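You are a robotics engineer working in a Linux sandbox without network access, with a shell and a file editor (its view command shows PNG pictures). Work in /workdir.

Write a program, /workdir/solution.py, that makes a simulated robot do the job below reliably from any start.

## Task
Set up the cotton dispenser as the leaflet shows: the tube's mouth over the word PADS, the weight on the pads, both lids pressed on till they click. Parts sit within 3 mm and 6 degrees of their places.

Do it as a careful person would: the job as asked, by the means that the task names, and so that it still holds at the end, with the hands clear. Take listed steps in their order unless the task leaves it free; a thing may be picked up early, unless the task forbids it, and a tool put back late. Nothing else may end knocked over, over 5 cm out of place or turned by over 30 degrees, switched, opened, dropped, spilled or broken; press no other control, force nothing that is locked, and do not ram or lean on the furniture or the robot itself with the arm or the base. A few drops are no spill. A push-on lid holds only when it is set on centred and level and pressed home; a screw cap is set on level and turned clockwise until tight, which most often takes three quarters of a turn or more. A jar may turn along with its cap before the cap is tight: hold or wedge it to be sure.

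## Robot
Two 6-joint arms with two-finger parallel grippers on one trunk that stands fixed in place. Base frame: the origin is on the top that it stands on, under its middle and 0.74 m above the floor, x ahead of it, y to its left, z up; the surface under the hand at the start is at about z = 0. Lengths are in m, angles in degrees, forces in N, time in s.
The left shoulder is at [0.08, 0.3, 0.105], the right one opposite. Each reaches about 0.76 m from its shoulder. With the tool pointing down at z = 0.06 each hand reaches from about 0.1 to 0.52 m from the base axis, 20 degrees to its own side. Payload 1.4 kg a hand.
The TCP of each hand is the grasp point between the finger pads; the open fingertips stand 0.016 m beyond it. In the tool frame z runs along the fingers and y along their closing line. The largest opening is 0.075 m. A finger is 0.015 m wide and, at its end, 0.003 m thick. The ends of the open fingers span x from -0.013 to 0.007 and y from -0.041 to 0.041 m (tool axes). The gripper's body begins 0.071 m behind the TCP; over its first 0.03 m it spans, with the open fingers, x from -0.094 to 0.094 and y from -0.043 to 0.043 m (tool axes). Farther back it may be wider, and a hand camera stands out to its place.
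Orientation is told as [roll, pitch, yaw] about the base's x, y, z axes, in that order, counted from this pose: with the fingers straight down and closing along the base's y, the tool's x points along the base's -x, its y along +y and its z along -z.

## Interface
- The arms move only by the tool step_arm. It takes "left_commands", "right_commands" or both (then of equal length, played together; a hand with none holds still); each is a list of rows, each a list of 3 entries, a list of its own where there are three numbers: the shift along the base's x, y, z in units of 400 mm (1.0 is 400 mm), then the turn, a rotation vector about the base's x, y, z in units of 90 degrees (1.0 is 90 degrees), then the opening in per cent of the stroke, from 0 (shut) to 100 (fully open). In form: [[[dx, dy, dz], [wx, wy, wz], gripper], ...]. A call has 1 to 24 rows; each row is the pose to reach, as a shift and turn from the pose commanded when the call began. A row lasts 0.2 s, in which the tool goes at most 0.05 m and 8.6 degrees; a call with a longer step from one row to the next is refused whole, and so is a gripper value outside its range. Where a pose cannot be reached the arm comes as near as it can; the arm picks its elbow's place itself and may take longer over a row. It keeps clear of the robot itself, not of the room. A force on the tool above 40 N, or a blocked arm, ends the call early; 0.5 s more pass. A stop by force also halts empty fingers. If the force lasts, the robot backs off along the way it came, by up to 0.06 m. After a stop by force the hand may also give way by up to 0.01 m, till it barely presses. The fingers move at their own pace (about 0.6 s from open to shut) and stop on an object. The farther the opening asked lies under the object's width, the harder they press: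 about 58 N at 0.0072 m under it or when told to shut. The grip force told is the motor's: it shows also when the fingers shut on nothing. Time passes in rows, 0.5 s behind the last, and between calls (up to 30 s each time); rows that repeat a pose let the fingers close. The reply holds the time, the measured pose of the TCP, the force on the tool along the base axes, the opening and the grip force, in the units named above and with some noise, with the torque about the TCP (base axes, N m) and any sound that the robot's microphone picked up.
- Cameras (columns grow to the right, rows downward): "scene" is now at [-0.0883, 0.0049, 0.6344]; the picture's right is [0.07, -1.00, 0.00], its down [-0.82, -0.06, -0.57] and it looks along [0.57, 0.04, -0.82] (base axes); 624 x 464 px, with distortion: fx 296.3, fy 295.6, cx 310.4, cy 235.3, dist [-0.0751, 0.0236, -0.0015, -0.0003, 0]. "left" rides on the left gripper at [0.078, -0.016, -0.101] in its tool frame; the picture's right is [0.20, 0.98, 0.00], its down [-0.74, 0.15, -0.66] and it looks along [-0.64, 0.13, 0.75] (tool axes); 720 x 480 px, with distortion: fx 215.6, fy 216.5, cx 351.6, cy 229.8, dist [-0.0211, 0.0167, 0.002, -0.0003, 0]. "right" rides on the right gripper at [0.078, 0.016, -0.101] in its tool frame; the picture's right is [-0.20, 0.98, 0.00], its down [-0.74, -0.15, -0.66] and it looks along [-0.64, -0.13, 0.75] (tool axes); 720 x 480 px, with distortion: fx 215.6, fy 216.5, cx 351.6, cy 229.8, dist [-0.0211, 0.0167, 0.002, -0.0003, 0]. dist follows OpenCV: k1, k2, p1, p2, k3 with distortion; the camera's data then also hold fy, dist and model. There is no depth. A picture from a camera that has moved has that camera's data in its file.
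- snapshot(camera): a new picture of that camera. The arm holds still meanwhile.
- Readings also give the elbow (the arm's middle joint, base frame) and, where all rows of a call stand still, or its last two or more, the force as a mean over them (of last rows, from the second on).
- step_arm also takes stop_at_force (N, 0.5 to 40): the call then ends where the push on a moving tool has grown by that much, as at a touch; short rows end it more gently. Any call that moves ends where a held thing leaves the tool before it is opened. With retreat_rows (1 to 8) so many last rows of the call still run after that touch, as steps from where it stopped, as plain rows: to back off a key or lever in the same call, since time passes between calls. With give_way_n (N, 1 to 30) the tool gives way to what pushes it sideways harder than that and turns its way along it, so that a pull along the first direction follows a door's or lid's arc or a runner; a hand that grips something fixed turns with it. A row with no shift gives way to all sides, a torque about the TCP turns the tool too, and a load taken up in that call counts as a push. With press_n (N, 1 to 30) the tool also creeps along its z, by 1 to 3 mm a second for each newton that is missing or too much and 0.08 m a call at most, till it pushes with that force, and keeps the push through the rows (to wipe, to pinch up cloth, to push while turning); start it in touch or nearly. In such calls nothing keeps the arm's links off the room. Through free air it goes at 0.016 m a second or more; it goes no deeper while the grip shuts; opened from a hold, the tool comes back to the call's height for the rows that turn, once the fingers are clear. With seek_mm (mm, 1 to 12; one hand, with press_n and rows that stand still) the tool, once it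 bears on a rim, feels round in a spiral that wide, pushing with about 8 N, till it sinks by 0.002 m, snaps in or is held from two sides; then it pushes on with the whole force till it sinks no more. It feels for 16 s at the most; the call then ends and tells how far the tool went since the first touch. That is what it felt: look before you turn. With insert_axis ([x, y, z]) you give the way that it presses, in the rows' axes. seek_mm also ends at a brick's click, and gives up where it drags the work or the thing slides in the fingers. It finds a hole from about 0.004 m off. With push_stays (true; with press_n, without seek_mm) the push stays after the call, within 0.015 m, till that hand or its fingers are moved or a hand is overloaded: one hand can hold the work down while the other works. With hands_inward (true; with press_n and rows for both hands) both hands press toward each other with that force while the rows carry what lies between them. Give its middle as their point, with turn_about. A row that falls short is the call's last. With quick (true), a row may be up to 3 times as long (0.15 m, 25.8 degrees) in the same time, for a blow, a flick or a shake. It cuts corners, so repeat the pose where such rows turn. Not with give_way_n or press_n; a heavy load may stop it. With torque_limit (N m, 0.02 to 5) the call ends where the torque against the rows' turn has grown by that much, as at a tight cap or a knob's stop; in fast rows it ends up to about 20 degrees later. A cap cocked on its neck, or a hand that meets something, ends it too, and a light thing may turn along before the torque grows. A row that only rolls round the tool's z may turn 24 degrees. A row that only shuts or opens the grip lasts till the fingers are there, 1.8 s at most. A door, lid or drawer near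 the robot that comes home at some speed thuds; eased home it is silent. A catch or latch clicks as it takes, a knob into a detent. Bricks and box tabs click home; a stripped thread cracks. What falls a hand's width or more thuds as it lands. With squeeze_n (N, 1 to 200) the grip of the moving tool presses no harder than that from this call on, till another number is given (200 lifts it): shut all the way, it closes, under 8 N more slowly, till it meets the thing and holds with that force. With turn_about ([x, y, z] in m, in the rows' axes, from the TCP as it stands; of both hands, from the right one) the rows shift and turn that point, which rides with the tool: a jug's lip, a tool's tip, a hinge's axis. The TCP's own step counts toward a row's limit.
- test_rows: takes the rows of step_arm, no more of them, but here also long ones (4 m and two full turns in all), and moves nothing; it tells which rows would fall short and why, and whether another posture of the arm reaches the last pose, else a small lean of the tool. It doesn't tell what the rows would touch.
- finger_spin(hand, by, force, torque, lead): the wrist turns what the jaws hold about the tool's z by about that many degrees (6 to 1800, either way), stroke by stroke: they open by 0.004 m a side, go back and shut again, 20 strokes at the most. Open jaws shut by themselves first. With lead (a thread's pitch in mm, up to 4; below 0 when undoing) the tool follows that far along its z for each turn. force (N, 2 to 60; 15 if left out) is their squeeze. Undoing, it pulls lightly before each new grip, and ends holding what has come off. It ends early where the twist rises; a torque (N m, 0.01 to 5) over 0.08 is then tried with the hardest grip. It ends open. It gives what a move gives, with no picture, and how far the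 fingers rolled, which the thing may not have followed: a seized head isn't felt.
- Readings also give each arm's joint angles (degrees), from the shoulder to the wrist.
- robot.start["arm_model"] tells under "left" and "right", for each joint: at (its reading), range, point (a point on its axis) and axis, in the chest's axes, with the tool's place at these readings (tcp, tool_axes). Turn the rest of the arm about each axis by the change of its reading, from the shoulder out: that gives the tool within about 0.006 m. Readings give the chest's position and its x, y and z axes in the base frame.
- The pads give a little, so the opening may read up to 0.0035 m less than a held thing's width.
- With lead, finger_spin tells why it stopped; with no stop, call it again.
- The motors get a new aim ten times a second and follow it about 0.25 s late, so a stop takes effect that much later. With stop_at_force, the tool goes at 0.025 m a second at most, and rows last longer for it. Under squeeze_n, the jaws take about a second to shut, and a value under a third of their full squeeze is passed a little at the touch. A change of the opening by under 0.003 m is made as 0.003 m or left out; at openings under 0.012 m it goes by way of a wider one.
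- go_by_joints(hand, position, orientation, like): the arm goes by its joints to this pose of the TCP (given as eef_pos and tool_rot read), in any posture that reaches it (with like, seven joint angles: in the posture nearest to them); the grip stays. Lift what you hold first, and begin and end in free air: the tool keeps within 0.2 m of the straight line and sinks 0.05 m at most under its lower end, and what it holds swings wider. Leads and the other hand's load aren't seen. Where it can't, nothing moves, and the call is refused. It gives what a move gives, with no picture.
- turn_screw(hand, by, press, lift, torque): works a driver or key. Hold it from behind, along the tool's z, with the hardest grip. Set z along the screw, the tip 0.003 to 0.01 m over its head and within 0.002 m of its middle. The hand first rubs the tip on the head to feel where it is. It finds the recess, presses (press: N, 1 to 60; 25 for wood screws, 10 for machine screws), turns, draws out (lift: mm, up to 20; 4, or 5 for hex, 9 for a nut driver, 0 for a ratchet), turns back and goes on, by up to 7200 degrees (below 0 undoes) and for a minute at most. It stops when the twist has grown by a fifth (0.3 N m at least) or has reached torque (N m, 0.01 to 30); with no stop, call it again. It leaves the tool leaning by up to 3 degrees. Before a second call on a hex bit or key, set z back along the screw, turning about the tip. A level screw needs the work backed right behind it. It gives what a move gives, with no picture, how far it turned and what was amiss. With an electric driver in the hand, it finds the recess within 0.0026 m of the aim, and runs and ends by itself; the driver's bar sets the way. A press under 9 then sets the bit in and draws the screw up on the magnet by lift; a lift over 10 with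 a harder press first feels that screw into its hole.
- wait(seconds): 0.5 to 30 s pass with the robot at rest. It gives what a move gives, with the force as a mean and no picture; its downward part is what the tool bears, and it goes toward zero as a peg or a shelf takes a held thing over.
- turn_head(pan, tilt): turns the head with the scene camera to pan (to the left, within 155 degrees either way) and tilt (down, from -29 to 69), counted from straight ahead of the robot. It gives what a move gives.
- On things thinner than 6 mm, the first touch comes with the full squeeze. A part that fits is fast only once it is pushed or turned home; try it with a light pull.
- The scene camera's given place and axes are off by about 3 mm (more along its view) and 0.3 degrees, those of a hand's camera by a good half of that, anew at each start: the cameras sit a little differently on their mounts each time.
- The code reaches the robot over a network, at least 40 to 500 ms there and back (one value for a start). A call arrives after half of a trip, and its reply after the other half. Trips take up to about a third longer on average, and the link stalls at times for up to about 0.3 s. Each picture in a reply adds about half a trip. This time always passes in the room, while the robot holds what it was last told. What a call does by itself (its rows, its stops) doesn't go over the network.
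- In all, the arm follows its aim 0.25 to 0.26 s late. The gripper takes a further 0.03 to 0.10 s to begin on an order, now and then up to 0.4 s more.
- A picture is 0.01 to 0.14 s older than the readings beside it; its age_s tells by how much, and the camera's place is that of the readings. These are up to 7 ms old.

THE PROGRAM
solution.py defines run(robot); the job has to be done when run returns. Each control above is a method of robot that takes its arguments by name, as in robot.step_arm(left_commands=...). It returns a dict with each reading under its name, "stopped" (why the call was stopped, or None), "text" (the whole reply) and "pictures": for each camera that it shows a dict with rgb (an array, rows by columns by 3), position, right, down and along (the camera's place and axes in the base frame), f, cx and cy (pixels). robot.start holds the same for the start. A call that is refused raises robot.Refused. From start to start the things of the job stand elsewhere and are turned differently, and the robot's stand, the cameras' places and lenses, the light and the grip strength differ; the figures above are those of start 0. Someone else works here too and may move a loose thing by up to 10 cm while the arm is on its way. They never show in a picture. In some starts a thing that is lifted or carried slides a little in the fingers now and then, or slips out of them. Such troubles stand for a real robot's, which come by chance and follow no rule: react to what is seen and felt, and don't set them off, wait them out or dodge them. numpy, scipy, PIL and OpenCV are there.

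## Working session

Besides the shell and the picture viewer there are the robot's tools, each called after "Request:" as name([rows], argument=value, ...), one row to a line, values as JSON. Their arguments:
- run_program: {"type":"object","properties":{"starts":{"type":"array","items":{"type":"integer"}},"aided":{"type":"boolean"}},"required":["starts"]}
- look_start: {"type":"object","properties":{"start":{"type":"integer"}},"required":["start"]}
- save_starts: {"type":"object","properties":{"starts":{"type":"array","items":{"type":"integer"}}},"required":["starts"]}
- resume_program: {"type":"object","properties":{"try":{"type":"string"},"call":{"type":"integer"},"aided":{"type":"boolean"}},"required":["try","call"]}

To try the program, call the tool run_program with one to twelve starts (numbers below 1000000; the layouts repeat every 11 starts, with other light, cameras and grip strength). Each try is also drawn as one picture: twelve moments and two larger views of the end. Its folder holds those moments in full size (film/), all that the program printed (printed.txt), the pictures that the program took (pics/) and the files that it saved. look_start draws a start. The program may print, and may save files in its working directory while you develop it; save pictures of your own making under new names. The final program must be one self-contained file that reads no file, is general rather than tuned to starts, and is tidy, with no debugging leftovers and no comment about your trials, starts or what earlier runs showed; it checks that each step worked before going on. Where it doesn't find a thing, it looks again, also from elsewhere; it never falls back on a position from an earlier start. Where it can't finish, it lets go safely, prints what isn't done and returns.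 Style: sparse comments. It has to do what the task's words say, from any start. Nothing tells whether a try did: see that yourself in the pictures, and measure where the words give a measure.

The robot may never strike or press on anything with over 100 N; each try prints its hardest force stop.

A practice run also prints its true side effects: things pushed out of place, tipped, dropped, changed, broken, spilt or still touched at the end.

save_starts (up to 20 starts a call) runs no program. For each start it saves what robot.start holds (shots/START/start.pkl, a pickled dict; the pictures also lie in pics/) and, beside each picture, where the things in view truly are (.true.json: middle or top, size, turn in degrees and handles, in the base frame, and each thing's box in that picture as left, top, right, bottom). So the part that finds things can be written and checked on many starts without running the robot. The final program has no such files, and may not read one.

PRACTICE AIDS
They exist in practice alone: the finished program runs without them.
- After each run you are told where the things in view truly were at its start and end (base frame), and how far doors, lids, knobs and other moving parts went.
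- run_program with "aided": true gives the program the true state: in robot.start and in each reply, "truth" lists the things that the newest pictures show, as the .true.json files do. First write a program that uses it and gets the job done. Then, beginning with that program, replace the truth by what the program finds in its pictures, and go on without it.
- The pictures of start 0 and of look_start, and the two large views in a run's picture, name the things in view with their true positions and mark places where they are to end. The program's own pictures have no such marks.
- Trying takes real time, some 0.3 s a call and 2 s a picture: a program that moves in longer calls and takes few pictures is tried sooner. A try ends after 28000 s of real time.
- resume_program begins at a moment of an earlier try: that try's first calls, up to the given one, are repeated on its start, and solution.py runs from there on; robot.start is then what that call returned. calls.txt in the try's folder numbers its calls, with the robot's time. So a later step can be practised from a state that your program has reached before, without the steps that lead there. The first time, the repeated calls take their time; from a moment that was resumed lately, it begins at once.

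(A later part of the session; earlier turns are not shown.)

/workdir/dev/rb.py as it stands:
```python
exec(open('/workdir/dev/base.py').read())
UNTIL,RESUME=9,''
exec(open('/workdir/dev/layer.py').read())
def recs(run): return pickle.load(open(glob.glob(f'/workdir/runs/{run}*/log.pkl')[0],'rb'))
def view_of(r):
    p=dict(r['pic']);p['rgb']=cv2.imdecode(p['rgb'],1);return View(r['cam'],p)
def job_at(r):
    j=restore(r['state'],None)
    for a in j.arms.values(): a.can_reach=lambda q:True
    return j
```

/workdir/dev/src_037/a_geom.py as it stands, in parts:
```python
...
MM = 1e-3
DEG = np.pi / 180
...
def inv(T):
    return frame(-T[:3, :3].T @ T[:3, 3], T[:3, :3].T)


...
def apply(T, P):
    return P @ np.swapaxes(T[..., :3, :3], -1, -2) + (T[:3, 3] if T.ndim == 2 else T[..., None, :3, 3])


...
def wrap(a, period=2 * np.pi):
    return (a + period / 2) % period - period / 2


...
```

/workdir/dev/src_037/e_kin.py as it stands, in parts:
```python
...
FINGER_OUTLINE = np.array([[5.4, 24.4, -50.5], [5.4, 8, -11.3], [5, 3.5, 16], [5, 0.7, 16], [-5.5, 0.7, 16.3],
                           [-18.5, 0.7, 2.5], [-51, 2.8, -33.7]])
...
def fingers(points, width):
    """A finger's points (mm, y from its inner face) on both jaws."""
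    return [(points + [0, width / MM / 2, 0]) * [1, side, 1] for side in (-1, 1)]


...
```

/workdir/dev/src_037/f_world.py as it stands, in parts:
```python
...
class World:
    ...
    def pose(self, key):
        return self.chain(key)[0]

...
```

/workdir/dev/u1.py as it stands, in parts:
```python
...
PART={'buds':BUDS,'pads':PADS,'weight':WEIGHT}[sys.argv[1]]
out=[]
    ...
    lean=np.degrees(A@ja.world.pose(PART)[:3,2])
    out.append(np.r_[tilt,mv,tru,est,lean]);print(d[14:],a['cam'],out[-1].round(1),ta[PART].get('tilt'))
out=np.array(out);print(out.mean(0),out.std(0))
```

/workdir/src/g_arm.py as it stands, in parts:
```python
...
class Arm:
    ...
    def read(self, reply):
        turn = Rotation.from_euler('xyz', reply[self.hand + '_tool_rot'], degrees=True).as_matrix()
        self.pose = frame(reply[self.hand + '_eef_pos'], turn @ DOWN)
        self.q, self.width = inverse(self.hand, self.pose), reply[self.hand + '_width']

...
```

```bash
cd /workdir; cat > /tmp/c.py <<'E'
import glob,re,numpy as np
np.set_printoptions(precision=2,suppress=True,linewidth=170)
R=[]
for f in sorted(glob.glob('/workdir/runs/041_*/out.txt')):
    for m in re.finditer(r'XX h (\S+) want (\S+) lean (\S+) true (\S+) axis \[(.*?)\] est \[(.*?)\] moved \[(.*?)\]',open(f).read()):
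        R.append(np.array(' '.join(m.groups()).split(),float))
R=np.array(R);print(len(R));d=np.hypot(R[:,6],R[:,7]);t=np.hypot(R[:,8],R[:,9]);along=(R[:,4:6]*R[:,6:8]).sum(1)/R[:,2]
for h in (0,1):
  for a,b in ((0,.5),(.5,1),(1,1.5),(1.5,9)):
    i=((R[:,0]>28)==h)&(R[:,2]>=a)&(R[:,2]<b)
    print(h,a,i.sum(),'est rms',np.sqrt((d[i]**2).mean()).round(2),np.sort(d[i])[-4:],'true',np.sqrt((t[i]**2).mean()).round(2),np.sort(t[i])[-4:],'along',along[i].mean().round(2))
E
python /tmp/c.py
```

```text
187
0 0 31 est rms 0.5 [0.71 0.73 0.81 0.85] true 0.31 [0. 1. 1. 1.] along -0.18
0 0.5 28 est rms 0.76 [1.   1.03 1.17 1.28] true 0.82 [1.   1.41 1.41 1.41] along -0.61
0 1 13 est rms 0.93 [1.12 1.14 1.14 1.25] true 1.04 [1.41 1.41 1.41 1.41] along -0.77
0 1.5 21 est rms 1.17 [1.36 1.41 1.43 1.66] true 2.0 [1.41 2.   2.24 7.21] along -1.1
1 0 36 est rms 0.49 [0.7  0.76 0.82 0.95] true 0.41 [1. 1. 1. 1.] along -0.24
1 0.5 25 est rms 0.68 [0.85 1.   1.   1.06] true 0.8 [1.   1.41 1.41 1.41] along -0.54
1 1 22 est rms 0.84 [1.03 1.08 1.14 1.28] true 1.13 [1.41 1.41 1.41 1.41] along -0.76
1 1.5 11 est rms 1.17 [1.3  1.34 1.35 1.39] true 1.24 [1.41 1.41 1.41 1.41] along -1.11
```

```bash
cd /workdir; python - <<'E'
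s=open('dev/u1.py').read()
s=s.replace("""    out.append(np.r_[tilt,mv,tru,est,lean]);print(d[14:],a['cam'],out[-1].round(1),ta[PART].get('tilt'))""","""    H=inv(ja.world.pose(PART.home));low=apply(H@T,np.vstack(fingers(FINGER_OUTLINE,.035))*MM)[:,2].min()-PART.entry
    rel=H@ja.world.pose(PART);foot=A@(ja.world.pose(PART)-ja.world.pose(PART.home))[:3,3]/MM
    before=A@(np.array(ta[PART]['centre'])-ta[PART.home]['centre'])/MM
    out.append(np.r_[tilt,mv,tru,est,lean]);print('%.1f'%np.hypot(*mv),d[14:].replace('start',''),'low %.1f'%(low/MM),'z',ta[PART]['centre'][2],'yaw %.0f'%(wrap(np.arctan2(*(H[:3,:3]@y)[:2]),90*DEG)/DEG),'mv',mv.round(1),'before',before.round(1),'foot',foot.round(1),'lean',lean.round(1),'after',est.round(1),ta[PART].get('tilt'),ta[PART.home].get('tilt'))""")
open('dev/u1.py','w').write(s)
E
python dev/u1.py buds '[34][0-9]' | sort -rn | head -70
```

```text
4.1 030_41 low 7.7 z 0.092 yaw 30 mv [ 4.  -1.1] before [-2.  1.] foot [0.5 0.2] lean [-0.6 -0.7] after [ 0. -0.] 2 0
3.2 040_113 low -4.6 z 0.083 yaw 30 mv [-2.3  2.2] before [-0.9 -0.5] foot [-0.4 -0.1] lean [1. 0.] after [-1.8  1.3] 1 0
3.2 036_99 low 5.8 z 0.091 yaw 7 mv [ 2.6 -1.8] before [0. 0.] foot [0.6 0.5] lean [0.4 0.1] after [ 2.2 -1.6] 0 0
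3.2 030_48 low 5.6 z 0.09 yaw 37 mv [ 3.1 -0.3] before [-1.  -0.2] foot [ 0.2 -0.1] lean [-0.   0.1] after [1.2 0.1] 1 0
2.2 034_80 low 2.2 z 0.088 yaw 30 mv [-1.8  1.3] before [-0.5  0.9] foot [-0.5  1.2] lean [ 0.7 -0.3] after [-1.7  1.3] 1 0
2.2 033_75 low 7.5 z 0.091 yaw 31 mv [1.5 1.7] before [0. 0.] foot [ 0.5 -0.1] lean [ 0.4 -0.5] after [1.8 1. ] 1 0
2.0 032_64 low 1.0 z 0.085 yaw 30 mv [-1.9 -0.7] before [-0.3  0.9] foot [0.2 0.2] lean [1.1 0.4] after [-1.1  0.6] 1 0
1.4 036_100 low 4.0 z 0.09 yaw 22 mv [-1.4  0.2] before [-0.8 -0.6] foot [-0.   0.6] lean [0.3 0.2] after [-1.5 -0. ] 1 0
1.4 033_70 low 2.7 z 0.088 yaw 37 mv [-0.8 -1.2] before [0. 0.] foot [-0.3  0.1] lean [0.5 0.5] after [-0.1 -0.3] 1 0
1.0 040_121 low 2.5 z 0.087 yaw 8 mv [-0.8 -0.6] before [0. 0.] foot [0.1 0.2] lean [0.9 0.3] after [-0.1  0. ] 1 0
1.0 036_101 low 2.9 z 0.089 yaw 29 mv [-0.1 -1. ] before [1.1 0.9] foot [0.3 0.2] lean [-0.3  0.5] after [0. 0.] 179 0
1.0 035_96 low 3.7 z 0.088 yaw 29 mv [-0. -1.] before [-1.  1.] foot [0.2 0.4] lean [0.6 0.2] after [-0.6  0.4] 0 0
1.0 035_89 low 5.9 z 0.09 yaw 23 mv [-0.6  0.8] before [ 0.6 -0.8] foot [ 0.6 -0.7] lean [ 0.4 -0. ] after [-0.1 -0.3] 0 0
1.0 035_73 low 7.0 z 0.094 yaw -44 mv [ 0.8 -0.6] before [-1.4 -0.2] foot [ 0.3 -0.5] lean [-0.5  0.8] after [0. 0.] 1 0
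1.0 034_88 low 2.6 z 0.088 yaw 7 mv [0.8 0.6] before [0. 0.] foot [ 0.3 -0.5] lean [0.6 0.1] after [-0.1  0.5] 0 0
1.0 034_84 low 2.2 z 0.089 yaw 44 mv [-0.8  0.6] before [1.4 0.2] foot [1.  0.2] lean [ 0.3 -0.2] after [0.2 0.1] 1 0
1.0 034_81 low 1.6 z 0.089 yaw 36 mv [ 0.2 -1. ] before [-0.2  1. ] foot [ 0.2 -0.1] lean [0.4 0.7] after [0.5 0.3] 0 0
1.0 032_60 low 3.6 z 0.089 yaw 23 mv [-0.9 -0.5] before [-0.5  0.9] foot [-0.2 -0.1] lean [ 0.3 -0.4] after [-0.3  0.2] 0 0
1.0 032_58 low -1.8 z 0.085 yaw 29 mv [-0.9 -0.5] before [-0.5  0.9] foot [ 0.1 -0.3] lean [ 0.3 -0.3] after [0.1 0.8] 0 0
1.0 032_55 low 5.7 z 0.091 yaw 6 mv [ 0.6 -0.8] before [-0.6  0.8] foot [ 0.2 -0.3] lean [ 0.3 -0.2] after [-0.5  0.4] 1 0
1.0 030_43 low 5.6 z 0.091 yaw 15 mv [1.  0.3] before [-2.2  0.4] foot [-0.1  0.2] lean [ 0.4 -0.2] after [ 0. -0.] 1 0
[36.32  0.03 -0.05 -0.21  0.22 -0.03  0.19  0.39 -0.  ] [4.31 0.89 0.56 1.02 0.72 0.62 0.46 0.29 0.31]
0.0 038_113 low 5.0 z 0.088 yaw 29 mv [0. 0.] before [0. 0.] foot [ 0.2 -0.4] lean [ 0.4 -0.6] after [0.  0.3] 0 0
0.0 038_111 low 2.4 z 0.09 yaw 23 mv [0. 0.] before [0.8 0.6] foot [0.4 0.4] lean [0.4 0.1] after [0.5 0.2] 0 0
0.0 036_108 low 3.1 z 0.09 yaw 30 mv [0. 0.] before [-0.9 -0.4] foot [ 0.5 -0.1] lean [0.2 0.2] after [0.  0.2] 0 0
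0.0 036_107 low 3.2 z 0.089 yaw 31 mv [0. 0.] before [0. 0.] foot [0.7 0.3] lean [ 0.7 -0. ] after [0.3 0. ] 0 0
0.0 036_105 low 3.8 z 0.089 yaw 22 mv [0. 0.] before [0. 0.] foot [0.4 0. ] lean [ 0.5 -0.3] after [-0.3  0.4] 0 0
0.0 036_104 low 4.6 z 0.087 yaw 22 mv [0. 0.] before [0. 0.] foot [ 0.2 -0.6] lean [ 0.4 -0. ] after [-0.4  0.2] 1 0
0.0 036_103 low 2.2 z 0.086 yaw 35 mv [0. 0.] before [0. 0.] foot [0.4 0.6] lean [0.1 0.7] after [-0.3 -0.1] 0 0
0.0 036_102 low 3.2 z 0.088 yaw 30 mv [0. 0.] before [-0.5  0.9] foot [-0.6 -0.4] lean [ 0.2 -0.1] after [-0.1  0.7] 179 0
0.0 035_97 low 4.5 z 0.091 yaw 29 mv [0. 0.] before [0. 0.] foot [ 0.2 -0.4] lean [0.3 0.4] after [-0.4  0.1] 0 0
0.0 035_95 low 2.9 z 0.09 yaw -44 mv [0. 0.] before [0. 0.] foot [-0.2 -0.4] lean [ 0.3 -0.3] after [ 0.2 -0.3] 1 0
0.0 035_94 low 4.0 z 0.09 yaw 23 mv [0. 0.] before [0. 0.] foot [ 0.2 -0.6] lean [0. 0.] after [0.2 0.5] 0 0
0.0 035_93 low 3.9 z 0.089 yaw 23 mv [0. 0.] before [-0.4 -1.4] foot [0.6 0.2] lean [ 0.3 -0.4] after [ 0.4 -0.8] 0 0
0.0 035_92 low 5.8 z 0.09 yaw 36 mv [0. 0.] before [0.8 1.2] foot [0.7 0.1] lean [0.8 0.1] after [0.8 0.5] 0 0
0.0 035_91 low 3.4 z 0.088 yaw 30 mv [0. 0.] before [0. 0.] foot [0.1 0.1] lean [ 0.6 -0.3] after [ 0.3 -0.2] 0 0
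0.0 035_90 low 4.1 z 0.089 yaw 30 mv [0. 0.] before [0.1 1. ] foot [ 0.5 -0.2] lean [0.3 0.2] after [0. 0.] 0 0
0.0 035_86 low 5.2 z 0.09 yaw 31 mv [0. 0.] before [-0.9 -0.4] foot [-0.4 -0.1] lean [ 0.4 -0. ] after [-0.  0.] 0 0
0.0 034_87 low 3.7 z 0.088 yaw 14 mv [0. 0.] before [1.  0.3] foot [ 0.6 -0.1] lean [ 0.7 -0.1] after [ 0.8 -0.2] 0 0
0.0 034_85 low 3.3 z 0.088 yaw 29 mv [0. 0.] before [0. 1.] foot [-0.1  0.3] lean [ 0.3 -0. ] after [0.5 0.6] 0 0
0.0 034_83 low 2.1 z 0.09 yaw 23 mv [0. 0.] before [0. 0.] foot [ 0.3 -0.3] lean [ 0.4 -0.5] after [-0.1  0.5] 1 0
0.0 034_82 low 2.1 z 0.088 yaw 22 mv [0. 0.] before [0.4 1.4] foot [ 0.2 -0.4] lean [ 0.4 -0.2] after [-0.   0.5] 1 0
0.0 034_79 low 4.3 z 0.088 yaw 30 mv [0. 0.] before [1. 1.] foot [ 0.1 -0.7] lean [0.5 0. ] after [-0.1  0.3] 0 0
0.0 034_74 low 5.0 z 0.09 yaw 23 mv [0. 0.] before [0. 0.] foot [ 0.5 -0.2] lean [ 0.6 -0.3] after [-0.5 -0.3] 0 0
0.0 034_73 low 3.1 z 0.09 yaw 45 mv [0. 0.] before [-1.4 -0.2] foot [-0.  0.] lean [-0.1  0.2] after [0. 0.] 0 0
0.0 033_78 low 4.3 z 0.09 yaw 22 mv [0. 0.] before [-0.6  0.8] foot [0.5 0.2] lean [ 0.3 -0.3] after [0.5 0.6] 0 0
0.0 033_77 low 9.8 z 0.09 yaw 8 mv [0. 0.] before [-0.8 -0.6] foot [-0.1 -0.2] lean [ 0.3 -0.1] after [-0.1 -0.2] 1 0
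0.0 033_76 low 1.6 z 0.089 yaw 15 mv [0. 0.] before [1.  0.3] foot [0.1 0.2] lean [ 0.2 -0.2] after [-0.   0.9] 0 0
0.0 033_73 low 3.8 z 0.09 yaw 36 mv [0. 0.] before [0. 0.] foot [ 0.1 -0.4] lean [0.4 0.1] after [-0.8 -0.2] 0 0
0.0 033_72 low 2.7 z 0.09 yaw 23 mv [0. 0.] before [0. 0.] foot [0.5 0.1] lean [0.2 0.1] after [0.4 0.1] 0 0
0.0 033_71 low 4.5 z 0.09 yaw 22 mv [0. 0.] before [-0.9 -0.5] foot [-0.2 -0. ] lean [ 0.5 -0.2] after [ 0.3 -0.7] 1 0
0.0 033_69 low 2.8 z 0.086 yaw 30 mv [0. 0.] before [-0.5  0.9] foot [-0.6  0.5] lean [ 0.3 -0. ] after [-0.2  0.7] 0 0
0.0 033_68 low 3.1 z 0.088 yaw 23 mv [0. 0.] before [ 1.  -0.2] foot [ 0.1 -0.2] lean [0.3 0.6] after [0.4 0.6] 1 0
0.0 033_67 low 5.2 z 0.09 yaw 21 mv [0. 0.] before [0.8 0.6] foot [0.6 0.1] lean [ 0.2 -0.4] after [0.4 0.4] 1 0
0.0 032_66 low 3.4 z 0.089 yaw 9 mv [0. 0.] before [-0.8 -0.6] foot [ 0.1 -0. ] lean [0.5 0.2] after [-0.4 -0.5] 0 0
0.0 032_65 low 1.3 z 0.087 yaw 17 mv [0. 0.] before [ 0.3 -0.9] foot [ 0.4 -0.4] lean [ 0.6 -0.3] after [ 0. -0.] 0 0
0.0 032_63 low 2.6 z 0.088 yaw 30 mv [0. 0.] before [0. 0.] foot [0.4 0.3] lean [0.5 0.1] after [ 0. -0.] 1 0
0.0 032_62 low 2.8 z 0.09 yaw -45 mv [0. 0.] before [0.6 0.8] foot [0.  0.1] lean [-0.1 -0.1] after [-0.3  0.4] 0 0
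0.0 032_61 low 7.0 z 0.091 yaw 23 mv [0. 0.] before [0. 0.] foot [ 0.4 -0.3] lean [ 0.6 -0. ] after [ 0. -0.] 1 0
0.0 032_59 low 5.1 z 0.092 yaw 36 mv [0. 0.] before [-1.2  0.8] foot [0.3 0.5] lean [0.4 0.6] after [0.3 0.5] 0 0
0.0 032_57 low 4.1 z 0.088 yaw 28 mv [0. 0.] before [0. 0.] foot [0.1 0.2] lean [ 0.5 -0.1] after [0.3 0.4] 0 0
0.0 032_56 low 5.8 z 0.09 yaw 21 mv [0. 0.] before [-0.6  0.8] foot [0.2 0.1] lean [ 0.4 -0.2] after [0.2 0.3] 1 0
0.0 030_50 low 2.0 z 0.089 yaw 22 mv [0. 0.] before [-0.5  0.9] foot [ 0.1 -0.2] lean [0.6 0.1] after [-0.1  0.1] 1 0
0.0 030_49 low 4.8 z 0.09 yaw 23 mv [0. 0.] before [-0.5  0.9] foot [0.3 0.1] lean [0.4 0. ] after [-0.7  0.4] 0 0
0.0 030_47 low -0.3 z 0.087 yaw 30 mv [0. 0.] before [-0.5  0.9] foot [-0.   0.3] lean [ 0.5 -0.2] after [-0.4  0.2] 0 0
0.0 030_46 low 1.9 z 0.088 yaw 28 mv [0. 0.] before [-0.9  1.1] foot [-0.3  0.1] lean [0.7 0.3] after [-0.5  0.2] 0 0
0.0 030_45 low 4.0 z 0.089 yaw 23 mv [0. 0.] before [-0.8 -0.6] foot [-0.2 -0.3] lean [0.6 0.2] after [-0.5 -0.6] 0 0
0.0 030_44 low 6.6 z 0.092 yaw 7 mv [0. 0.] before [-2.  1.] foot [ 0.7 -0.4] lean [ 0.3 -0.3] after [-0.5  0.9] 1 0
0.0 030_42 low 4.3 z 0.09 yaw 30 mv [0. 0.] before [-0.9 -0.3] foot [0.2 0.5] lean [1.  0.1] after [-0.3  0.2] 0 0
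0.0 030_40 low 2.1 z 0.089 yaw 45 mv [0. 0.] before [-0.8  0.6] foot [-0.   0.3] lean [ 0.5 -0.1] after [-0.   0.4] 0 0
```

```bash
cd /workdir && ls && ls dev && wc -l src/*.py && cat dev/clean.sh dev/build.sh
```

```text
dev
pics
runs
shots
solution.py
src
start0
tab.py
v
a1.py
a2.py
a3.py
a4.py
a5.py
a6.py
a7.py
audit.py
b1.py
b2.py
b3.py
b4.py
b5.py
ba.pkl
base.py
baseline_031.py
baseline_037.py
build.sh
c1.py
cal.py
clean.sh
crops.py
e1.py
e2.py
e3.py
e4.py
e5.py
e6.py
e7.py
ed.py
f1.py
f2.py
f3.py
f4.py
f5.py
f6.py
f7.py
f8.py
fd.py
fd_021.pkl
g1.py
g2.py
g3.py
g4.py
geo.py
h1.py
h2.py
h3.py
h4.py
h5.py
h6.py
j1.py
j1_jar.pkl
j2.py
j3.py
k1.pkl
k1.py
k2.py
l.sh
layer.py
lib0.py
lib1.py
mont.py
o.py
o2.py
o3.py
o4.py
o5.py
o6.py
ov.sh
p1.py
p2.py
p3.py
p4.py
par.py
ps.py
q1.py
q2.py
q3.py
q4.py
qs.py
r84.py
r84b.py
r86.py
rb.py
s1.py
s2.py
s3.py
s4.py
smoke.py
src_030
src_031
src_033
src_034
src_036
src_037
t1.py
two.sh
u1.py
u2.py
u3.py
u4.py
u5.py
v1.py
v2.py
x1.py
x2.py
x3.py
x4.py
  114 src/a_geom.py
  119 src/b_shape.py
  139 src/c_parts.py
  232 src/d_view.py
  116 src/e_kin.py
  121 src/f_world.py
  136 src/g_arm.py
  217 src/h_sight.py
  244 src/i_plan.py
   72 src/j_hands.py
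  161 src/k_scout.py
  249 src/l_job.py
 1920 total
#!/bin/bash
cd /workdir
cat src/*.py | sed -e :a -e '/^\n*$/{$d;N;ba' -e '}' > solution.py
python -c "import solution" && wc solution.py && awk 'length>125' solution.py; md5sum solution.py
#!/bin/bash
# usage: build.sh [until] [resume checkpoint] [extra file]
cd /workdir
{ cat src/*.py; echo; echo "UNTIL, RESUME = ${1:-9}, '${2:+/workdir/$2}'"; cat dev/layer.py; [ -n "$3" ] && cat $3; } > solution.py
python -c "import solution"
```

```bash
cd /workdir && cat src/l_job.py
```

```text
# ---------------------------------------------------------------- the job

class Job:
    def __init__(self, robot):
        self.robot, self.world = robot, World()
        self.arms = {hand: Arm(robot, hand, self.world) for hand in SIDES}
        self.sight = Sight(robot, self.world, self.arms)
        self.planner = Planner(self.world, self.arms)
        self.hands = Hands(self.world, self.arms, self.planner)
        self.scout = Scout(robot, self.world, self.sight, self.planner, self.hands)
        self.heard = {}  # how many clicks there had been when a part was picked up

    def begin(self):
        for hand, arm in self.arms.items():
            self.sight.find_fingers(View(hand, self.robot.start['pictures'][hand]))
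            lift = [self.planner.via(hand, arm.q, arm.pose[2, 3] + dz) for dz in (0.02, 0.04, 0.06, 0.08)]
            arm.follow(lift + [PARKED])
        self.persist(self.scout.survey)

    def pick(self, part, plan):
        world, hands, arm = self.world, self.hands, plan.arm

        def grasp(lift=0.0):
            return raised(world.pose(part) @ plan.grasp, lift)

        arm.hold, self.heard[part] = plan.grip, self.clicks()
        arm.grip(gape(arm.hold.width))
        hands.travel(arm, grasp(hover(part)))
        seen = self.scout.look(arm, part)
        hands.slide(arm, grasp(6 * MM))
        if not self.scout.look(arm, part) and not seen:
            self.scout.doubt(part)
            raise Trouble(f'the {part.name} does not show between the fingers')
        hands.close_in(arm, grasp(), sigmas(0.9 if arm.hold.width < 0.03 else 1.4, 1, 3, 2.5))
        arm.grip(0, part.squeeze)
        if not arm.grips():
            self.scout.doubt(part)
            raise Trouble(f'the fingers did not close on the {part.name}')
        world.attach(part, arm.tool)
        world.loosen(part, world.jolt(part, sigmas(1, 0.3, 0.7, 2), arm.hold.tip))
        hands.rise(arm, hover(part))

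    def set_down(self, arm, part, spot):
        world, hands = self.world, self.hands
        hands.travel(arm, raised(spot, 0.025) @ inv(world.value[part]))
        self.scout.look(arm, part)
        hands.slide(arm, raised(spot, 4 * MM) @ inv(world.value[part]))
        hands.lower(arm, part, spot, MM)
        arm.grip(gape(arm.width))
        if lean_of(spot) < 60 * DEG:
            world.attach(part, None)
            world.loosen(part, world.jolt(part, sigmas(1.5, 3, 3, 2)))
            world.assume(None, part, righted(world.pose(part)), RESTING)
        else:
            self.sight.suppose(part, spot)
        if part in self.scout.lost:
            self.scout.lost[part] = world.middle(part)
            self.scout.doubt(part)
        hands.rise(arm, hover(part))

    def enter(self, arm, part, turn, offset):
        """Aims the held part at its home's opening and lowers it in; False if it catches on the rim."""
        world, hands = self.world, self.hands

        def goal(height):
            return frame(offset) @ world.pose(part.home) @ upright(*part.seat[:2, 3], height, turn)

        def tool(height):
            return goal(height) @ inv(world.value[part])

        tolerance = sigmas(0.5 * part.play / MM, 1, 1.6, 0.9 if part.period == 90 * DEG else 1.8 if part.period else 8)
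        hands.travel(arm, tool(part.entry + 0.015))
        for k in range(5):
            if self.scout.look(arm, part) is False:
                raise Trouble(f'the {part.name} does not show in the fingers')
            if not 2 * MM < self.level(part) - part.entry < 8 * MM:
                hands.slide(arm, tool(part.entry + 5.5 * MM))
                hands.trim(arm, part, goal(part.entry), tolerance)
            elif hands.trim(arm, part, goal(part.entry), tolerance, 1.1 + 0.2 * k):
                break
        if hands.lower(arm, part, goal(part.entry - 4.5 * MM), 2 * MM) > 2.5 * MM:
            return False
        for height in sorted({max(sunk(part), part.entry - 0.015), sunk(part)}, reverse=True):
            if self.level(part) > height + 6 * MM:
                hands.slide(arm, tool(height), free=False)
            if hands.lower(arm, part, goal(height), 1.8 * MM) > 5 * MM:
                return False
        self.scout.look(arm, part)
        if self.level(part) > sunk(part) + 3.5 * MM:
            return False
        for k in range(4 if part is BUDS else 0):  # no wall guides the sheaf: it lands where it is let go
            if hands.trim(arm, part, goal(self.level(part)), sigmas(0.6, 1, 1.2, 30), 1 + 0.2 * k):
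                break
            self.scout.look(arm, part)
        return True

    def insert(self, arm, part, turn):
        for shift in (0, -2 * MM, 2 * MM, 0):  # a picture tells least about the distance
            toward_camera = unit((self.world.pose(arm.hand) - self.world.pose(part))[:3, 3] * [1, 1, 0])
            if self.enter(arm, part, turn, shift * toward_camera):
                break
            self.hands.rise(arm, 0.012 + max(part.entry - self.level(part), 0))
        else:
            raise Trouble(f'the {part.name} does not go into the {part.home.name}')
        arm.grip(part.grip.width + 8 * MM)
        self.settle(part)
        self.hands.rise(arm, max(part.height, part.entry - sunk(part)) - part.grip.tip + 0.02)
        self.scout.look(arm, part)

    def settle(self, part):
        """Takes it that a part let go in its home has dropped onto its seat."""
        self.world.attach(part, part.home)
        seat = part.seat @ upright(0, 0, 0, yaw_of(self.world.value[part]))
        self.world.put(part, seat, sigmas(0.6 * part.play / MM, 1.5, 0.5, 2), part.home)

    def level(self, part):
        """Height of the part's foot in its home; infinite unless it is over the opening."""
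        place = self.world.relative(part.home, part)[0][:3, 3]
        return place[2] if np.hypot(*(place - part.seat[:3, 3])[:2]) < 0.025 else np.inf

    def seated(self, part):
        if part not in self.world.value or self.world.parent[part] is not part.home:
            return False
        T = inv(part.seat) @ self.world.value[part]
        return T[2, 3] < 4 * MM and lean_of(T) < 5 * DEG and abs(wrap(yaw_of(T), part.period or DEG)) < 4.5 * DEG

    def clicks(self):
        return sum(arm.clicks for arm in self.arms.values())

    def fast(self, part):
        return part not in LIDS or self.clicks() > self.heard[part]

    def install(self, part):
        scout = self.scout
        for _ in range(4):
            if self.seated(part):
                return
            view = scout.review('scene')
            for other in scout.loose_parts():
                scout.confirm(other)
            scout.find(BLOCK)
            scout.find(part)
            scout.backdrops[1:] = [view]
            plan = self.planner.next_move(part)
            if plan is None:
                scout.dismiss(part)
                raise Trouble(f'no arm can bring the {part.name} to its place')
            self.pick(part, plan)
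            if plan.spot is None:
                self.insert(plan.arm, part, plan.turn)
            else:
                self.set_down(plan.arm, part, plan.spot @ upright(0, 0, 0, plan.turn))
        raise Trouble(f'the {part.name} does not sit right')

    def press(self, lid):
        """Bears down on the knob with the shut fingertips, ever harder, till the lid clicks."""
        world, hands = self.world, self.hands

        def knob():
            return apply(world.pose(lid), UP * lid.height)

        def lever(hand):
            _, joints, axes = skeleton(hand, world.aim(hand, poses))
            return (np.cross(axes, knob() - joints)[..., 3:, 2] ** 2).sum(-1) / 0.01 ** 2

        corner = np.where(TILTS > 0, -5.5, 5)[:, None, None] * MM * ATTITUDES[..., 0] + ATTITUDES @ TIP
        poses = frame(knob() - corner, ATTITUDES)
        arm, T = self.planner.best(SIDES, poses, 0, [lid, lid.home], (0, 0.02), lever)
        T = frame(-knob()) @ T
        arm.grip(0)
        hands.travel(arm, frame(knob() + UP * 0.02) @ T)
        if not self.scout.look(arm, lid) or not self.seated(lid):
            raise Trouble(f'the {lid.name} does not lie level')
        hands.slide(arm, frame(knob() + UP * 7 * MM) @ T)
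        hands.close_in(arm, frame(knob()) @ T, sigmas(1, 1, 3, 5))
        for push in (9, 14, 19, 24, 29):
            arm.bow(0.3 * DEG, push)
            if self.fast(lid):
                return hands.rise(arm, 0.025)
        raise Trouble(f'the {lid.name} did not click')

    def step(self, part):
        self.install(part)
        if not self.fast(part):
            self.press(part)

    def follow_drop(self, arm, part):
        """Looks whether a part that slipped out has landed in its home; if not, it must be searched for."""
        above = self.level(part) - part.entry
        self.scout.lost[part] = self.world.middle(part)
        self.settle(part)
        landed = above < -2 * MM
        try:
            self.hands.rise(arm, 0.04)
            arm.grip(STROKE)
            landed = (above < 0.04 and self.scout.look(arm, part)) or landed
        finally:
            if not landed:
                self.world.forget(part)

    def recover(self):
        """Frees the hands and takes them out of the way."""
        for arm in self.arms.values():
            arm.rest()
            part = arm.load()
            if part and arm.grips():
                self.hands.rise(arm, 0.02 + max(part.entry - self.level(part), 0))
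                self.set_down(arm, part, self.planner.rest_for(arm, part))
            elif part:
                self.follow_drop(arm, part)
            elif arm.pose[2, 3] < 0.22:
                if arm.opening == 0:
                    arm.grip(arm.width + 0.012)
                self.hands.rise(arm, 0.05)
        self.hands.park()

    def persist(self, action, *args, tries=12):
        """Recovers and tries again after each trouble, unless it is the same one over and over."""
        setbacks = []
        while len(setbacks) < tries and (len(setbacks) < 4 or len(set(setbacks[-4:])) > 1):
            try:
                self.planner.whim = 1.5 * max(len(setbacks) - 1, 0)
                if setbacks:
                    self.recover()
                return action(*args)
            except Trouble as trouble:
                print(f'Setback: {trouble}.')
                setbacks.append(str(trouble))
        raise Trouble(setbacks[-1])

    def work(self):
        self.begin()
        for part in STEPS:
            self.persist(self.step, part)

    def undone(self):
        return [part.name for part in STEPS if not (self.seated(part) and self.fast(part))]


def run(robot):
    job = Job(robot)
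    with suppress(Trouble):
        job.work()
    with suppress(Trouble):
        job.persist(job.recover, tries=3)
    if job.undone():
        print('Not done:', ', '.join(job.undone()) + '.')
```

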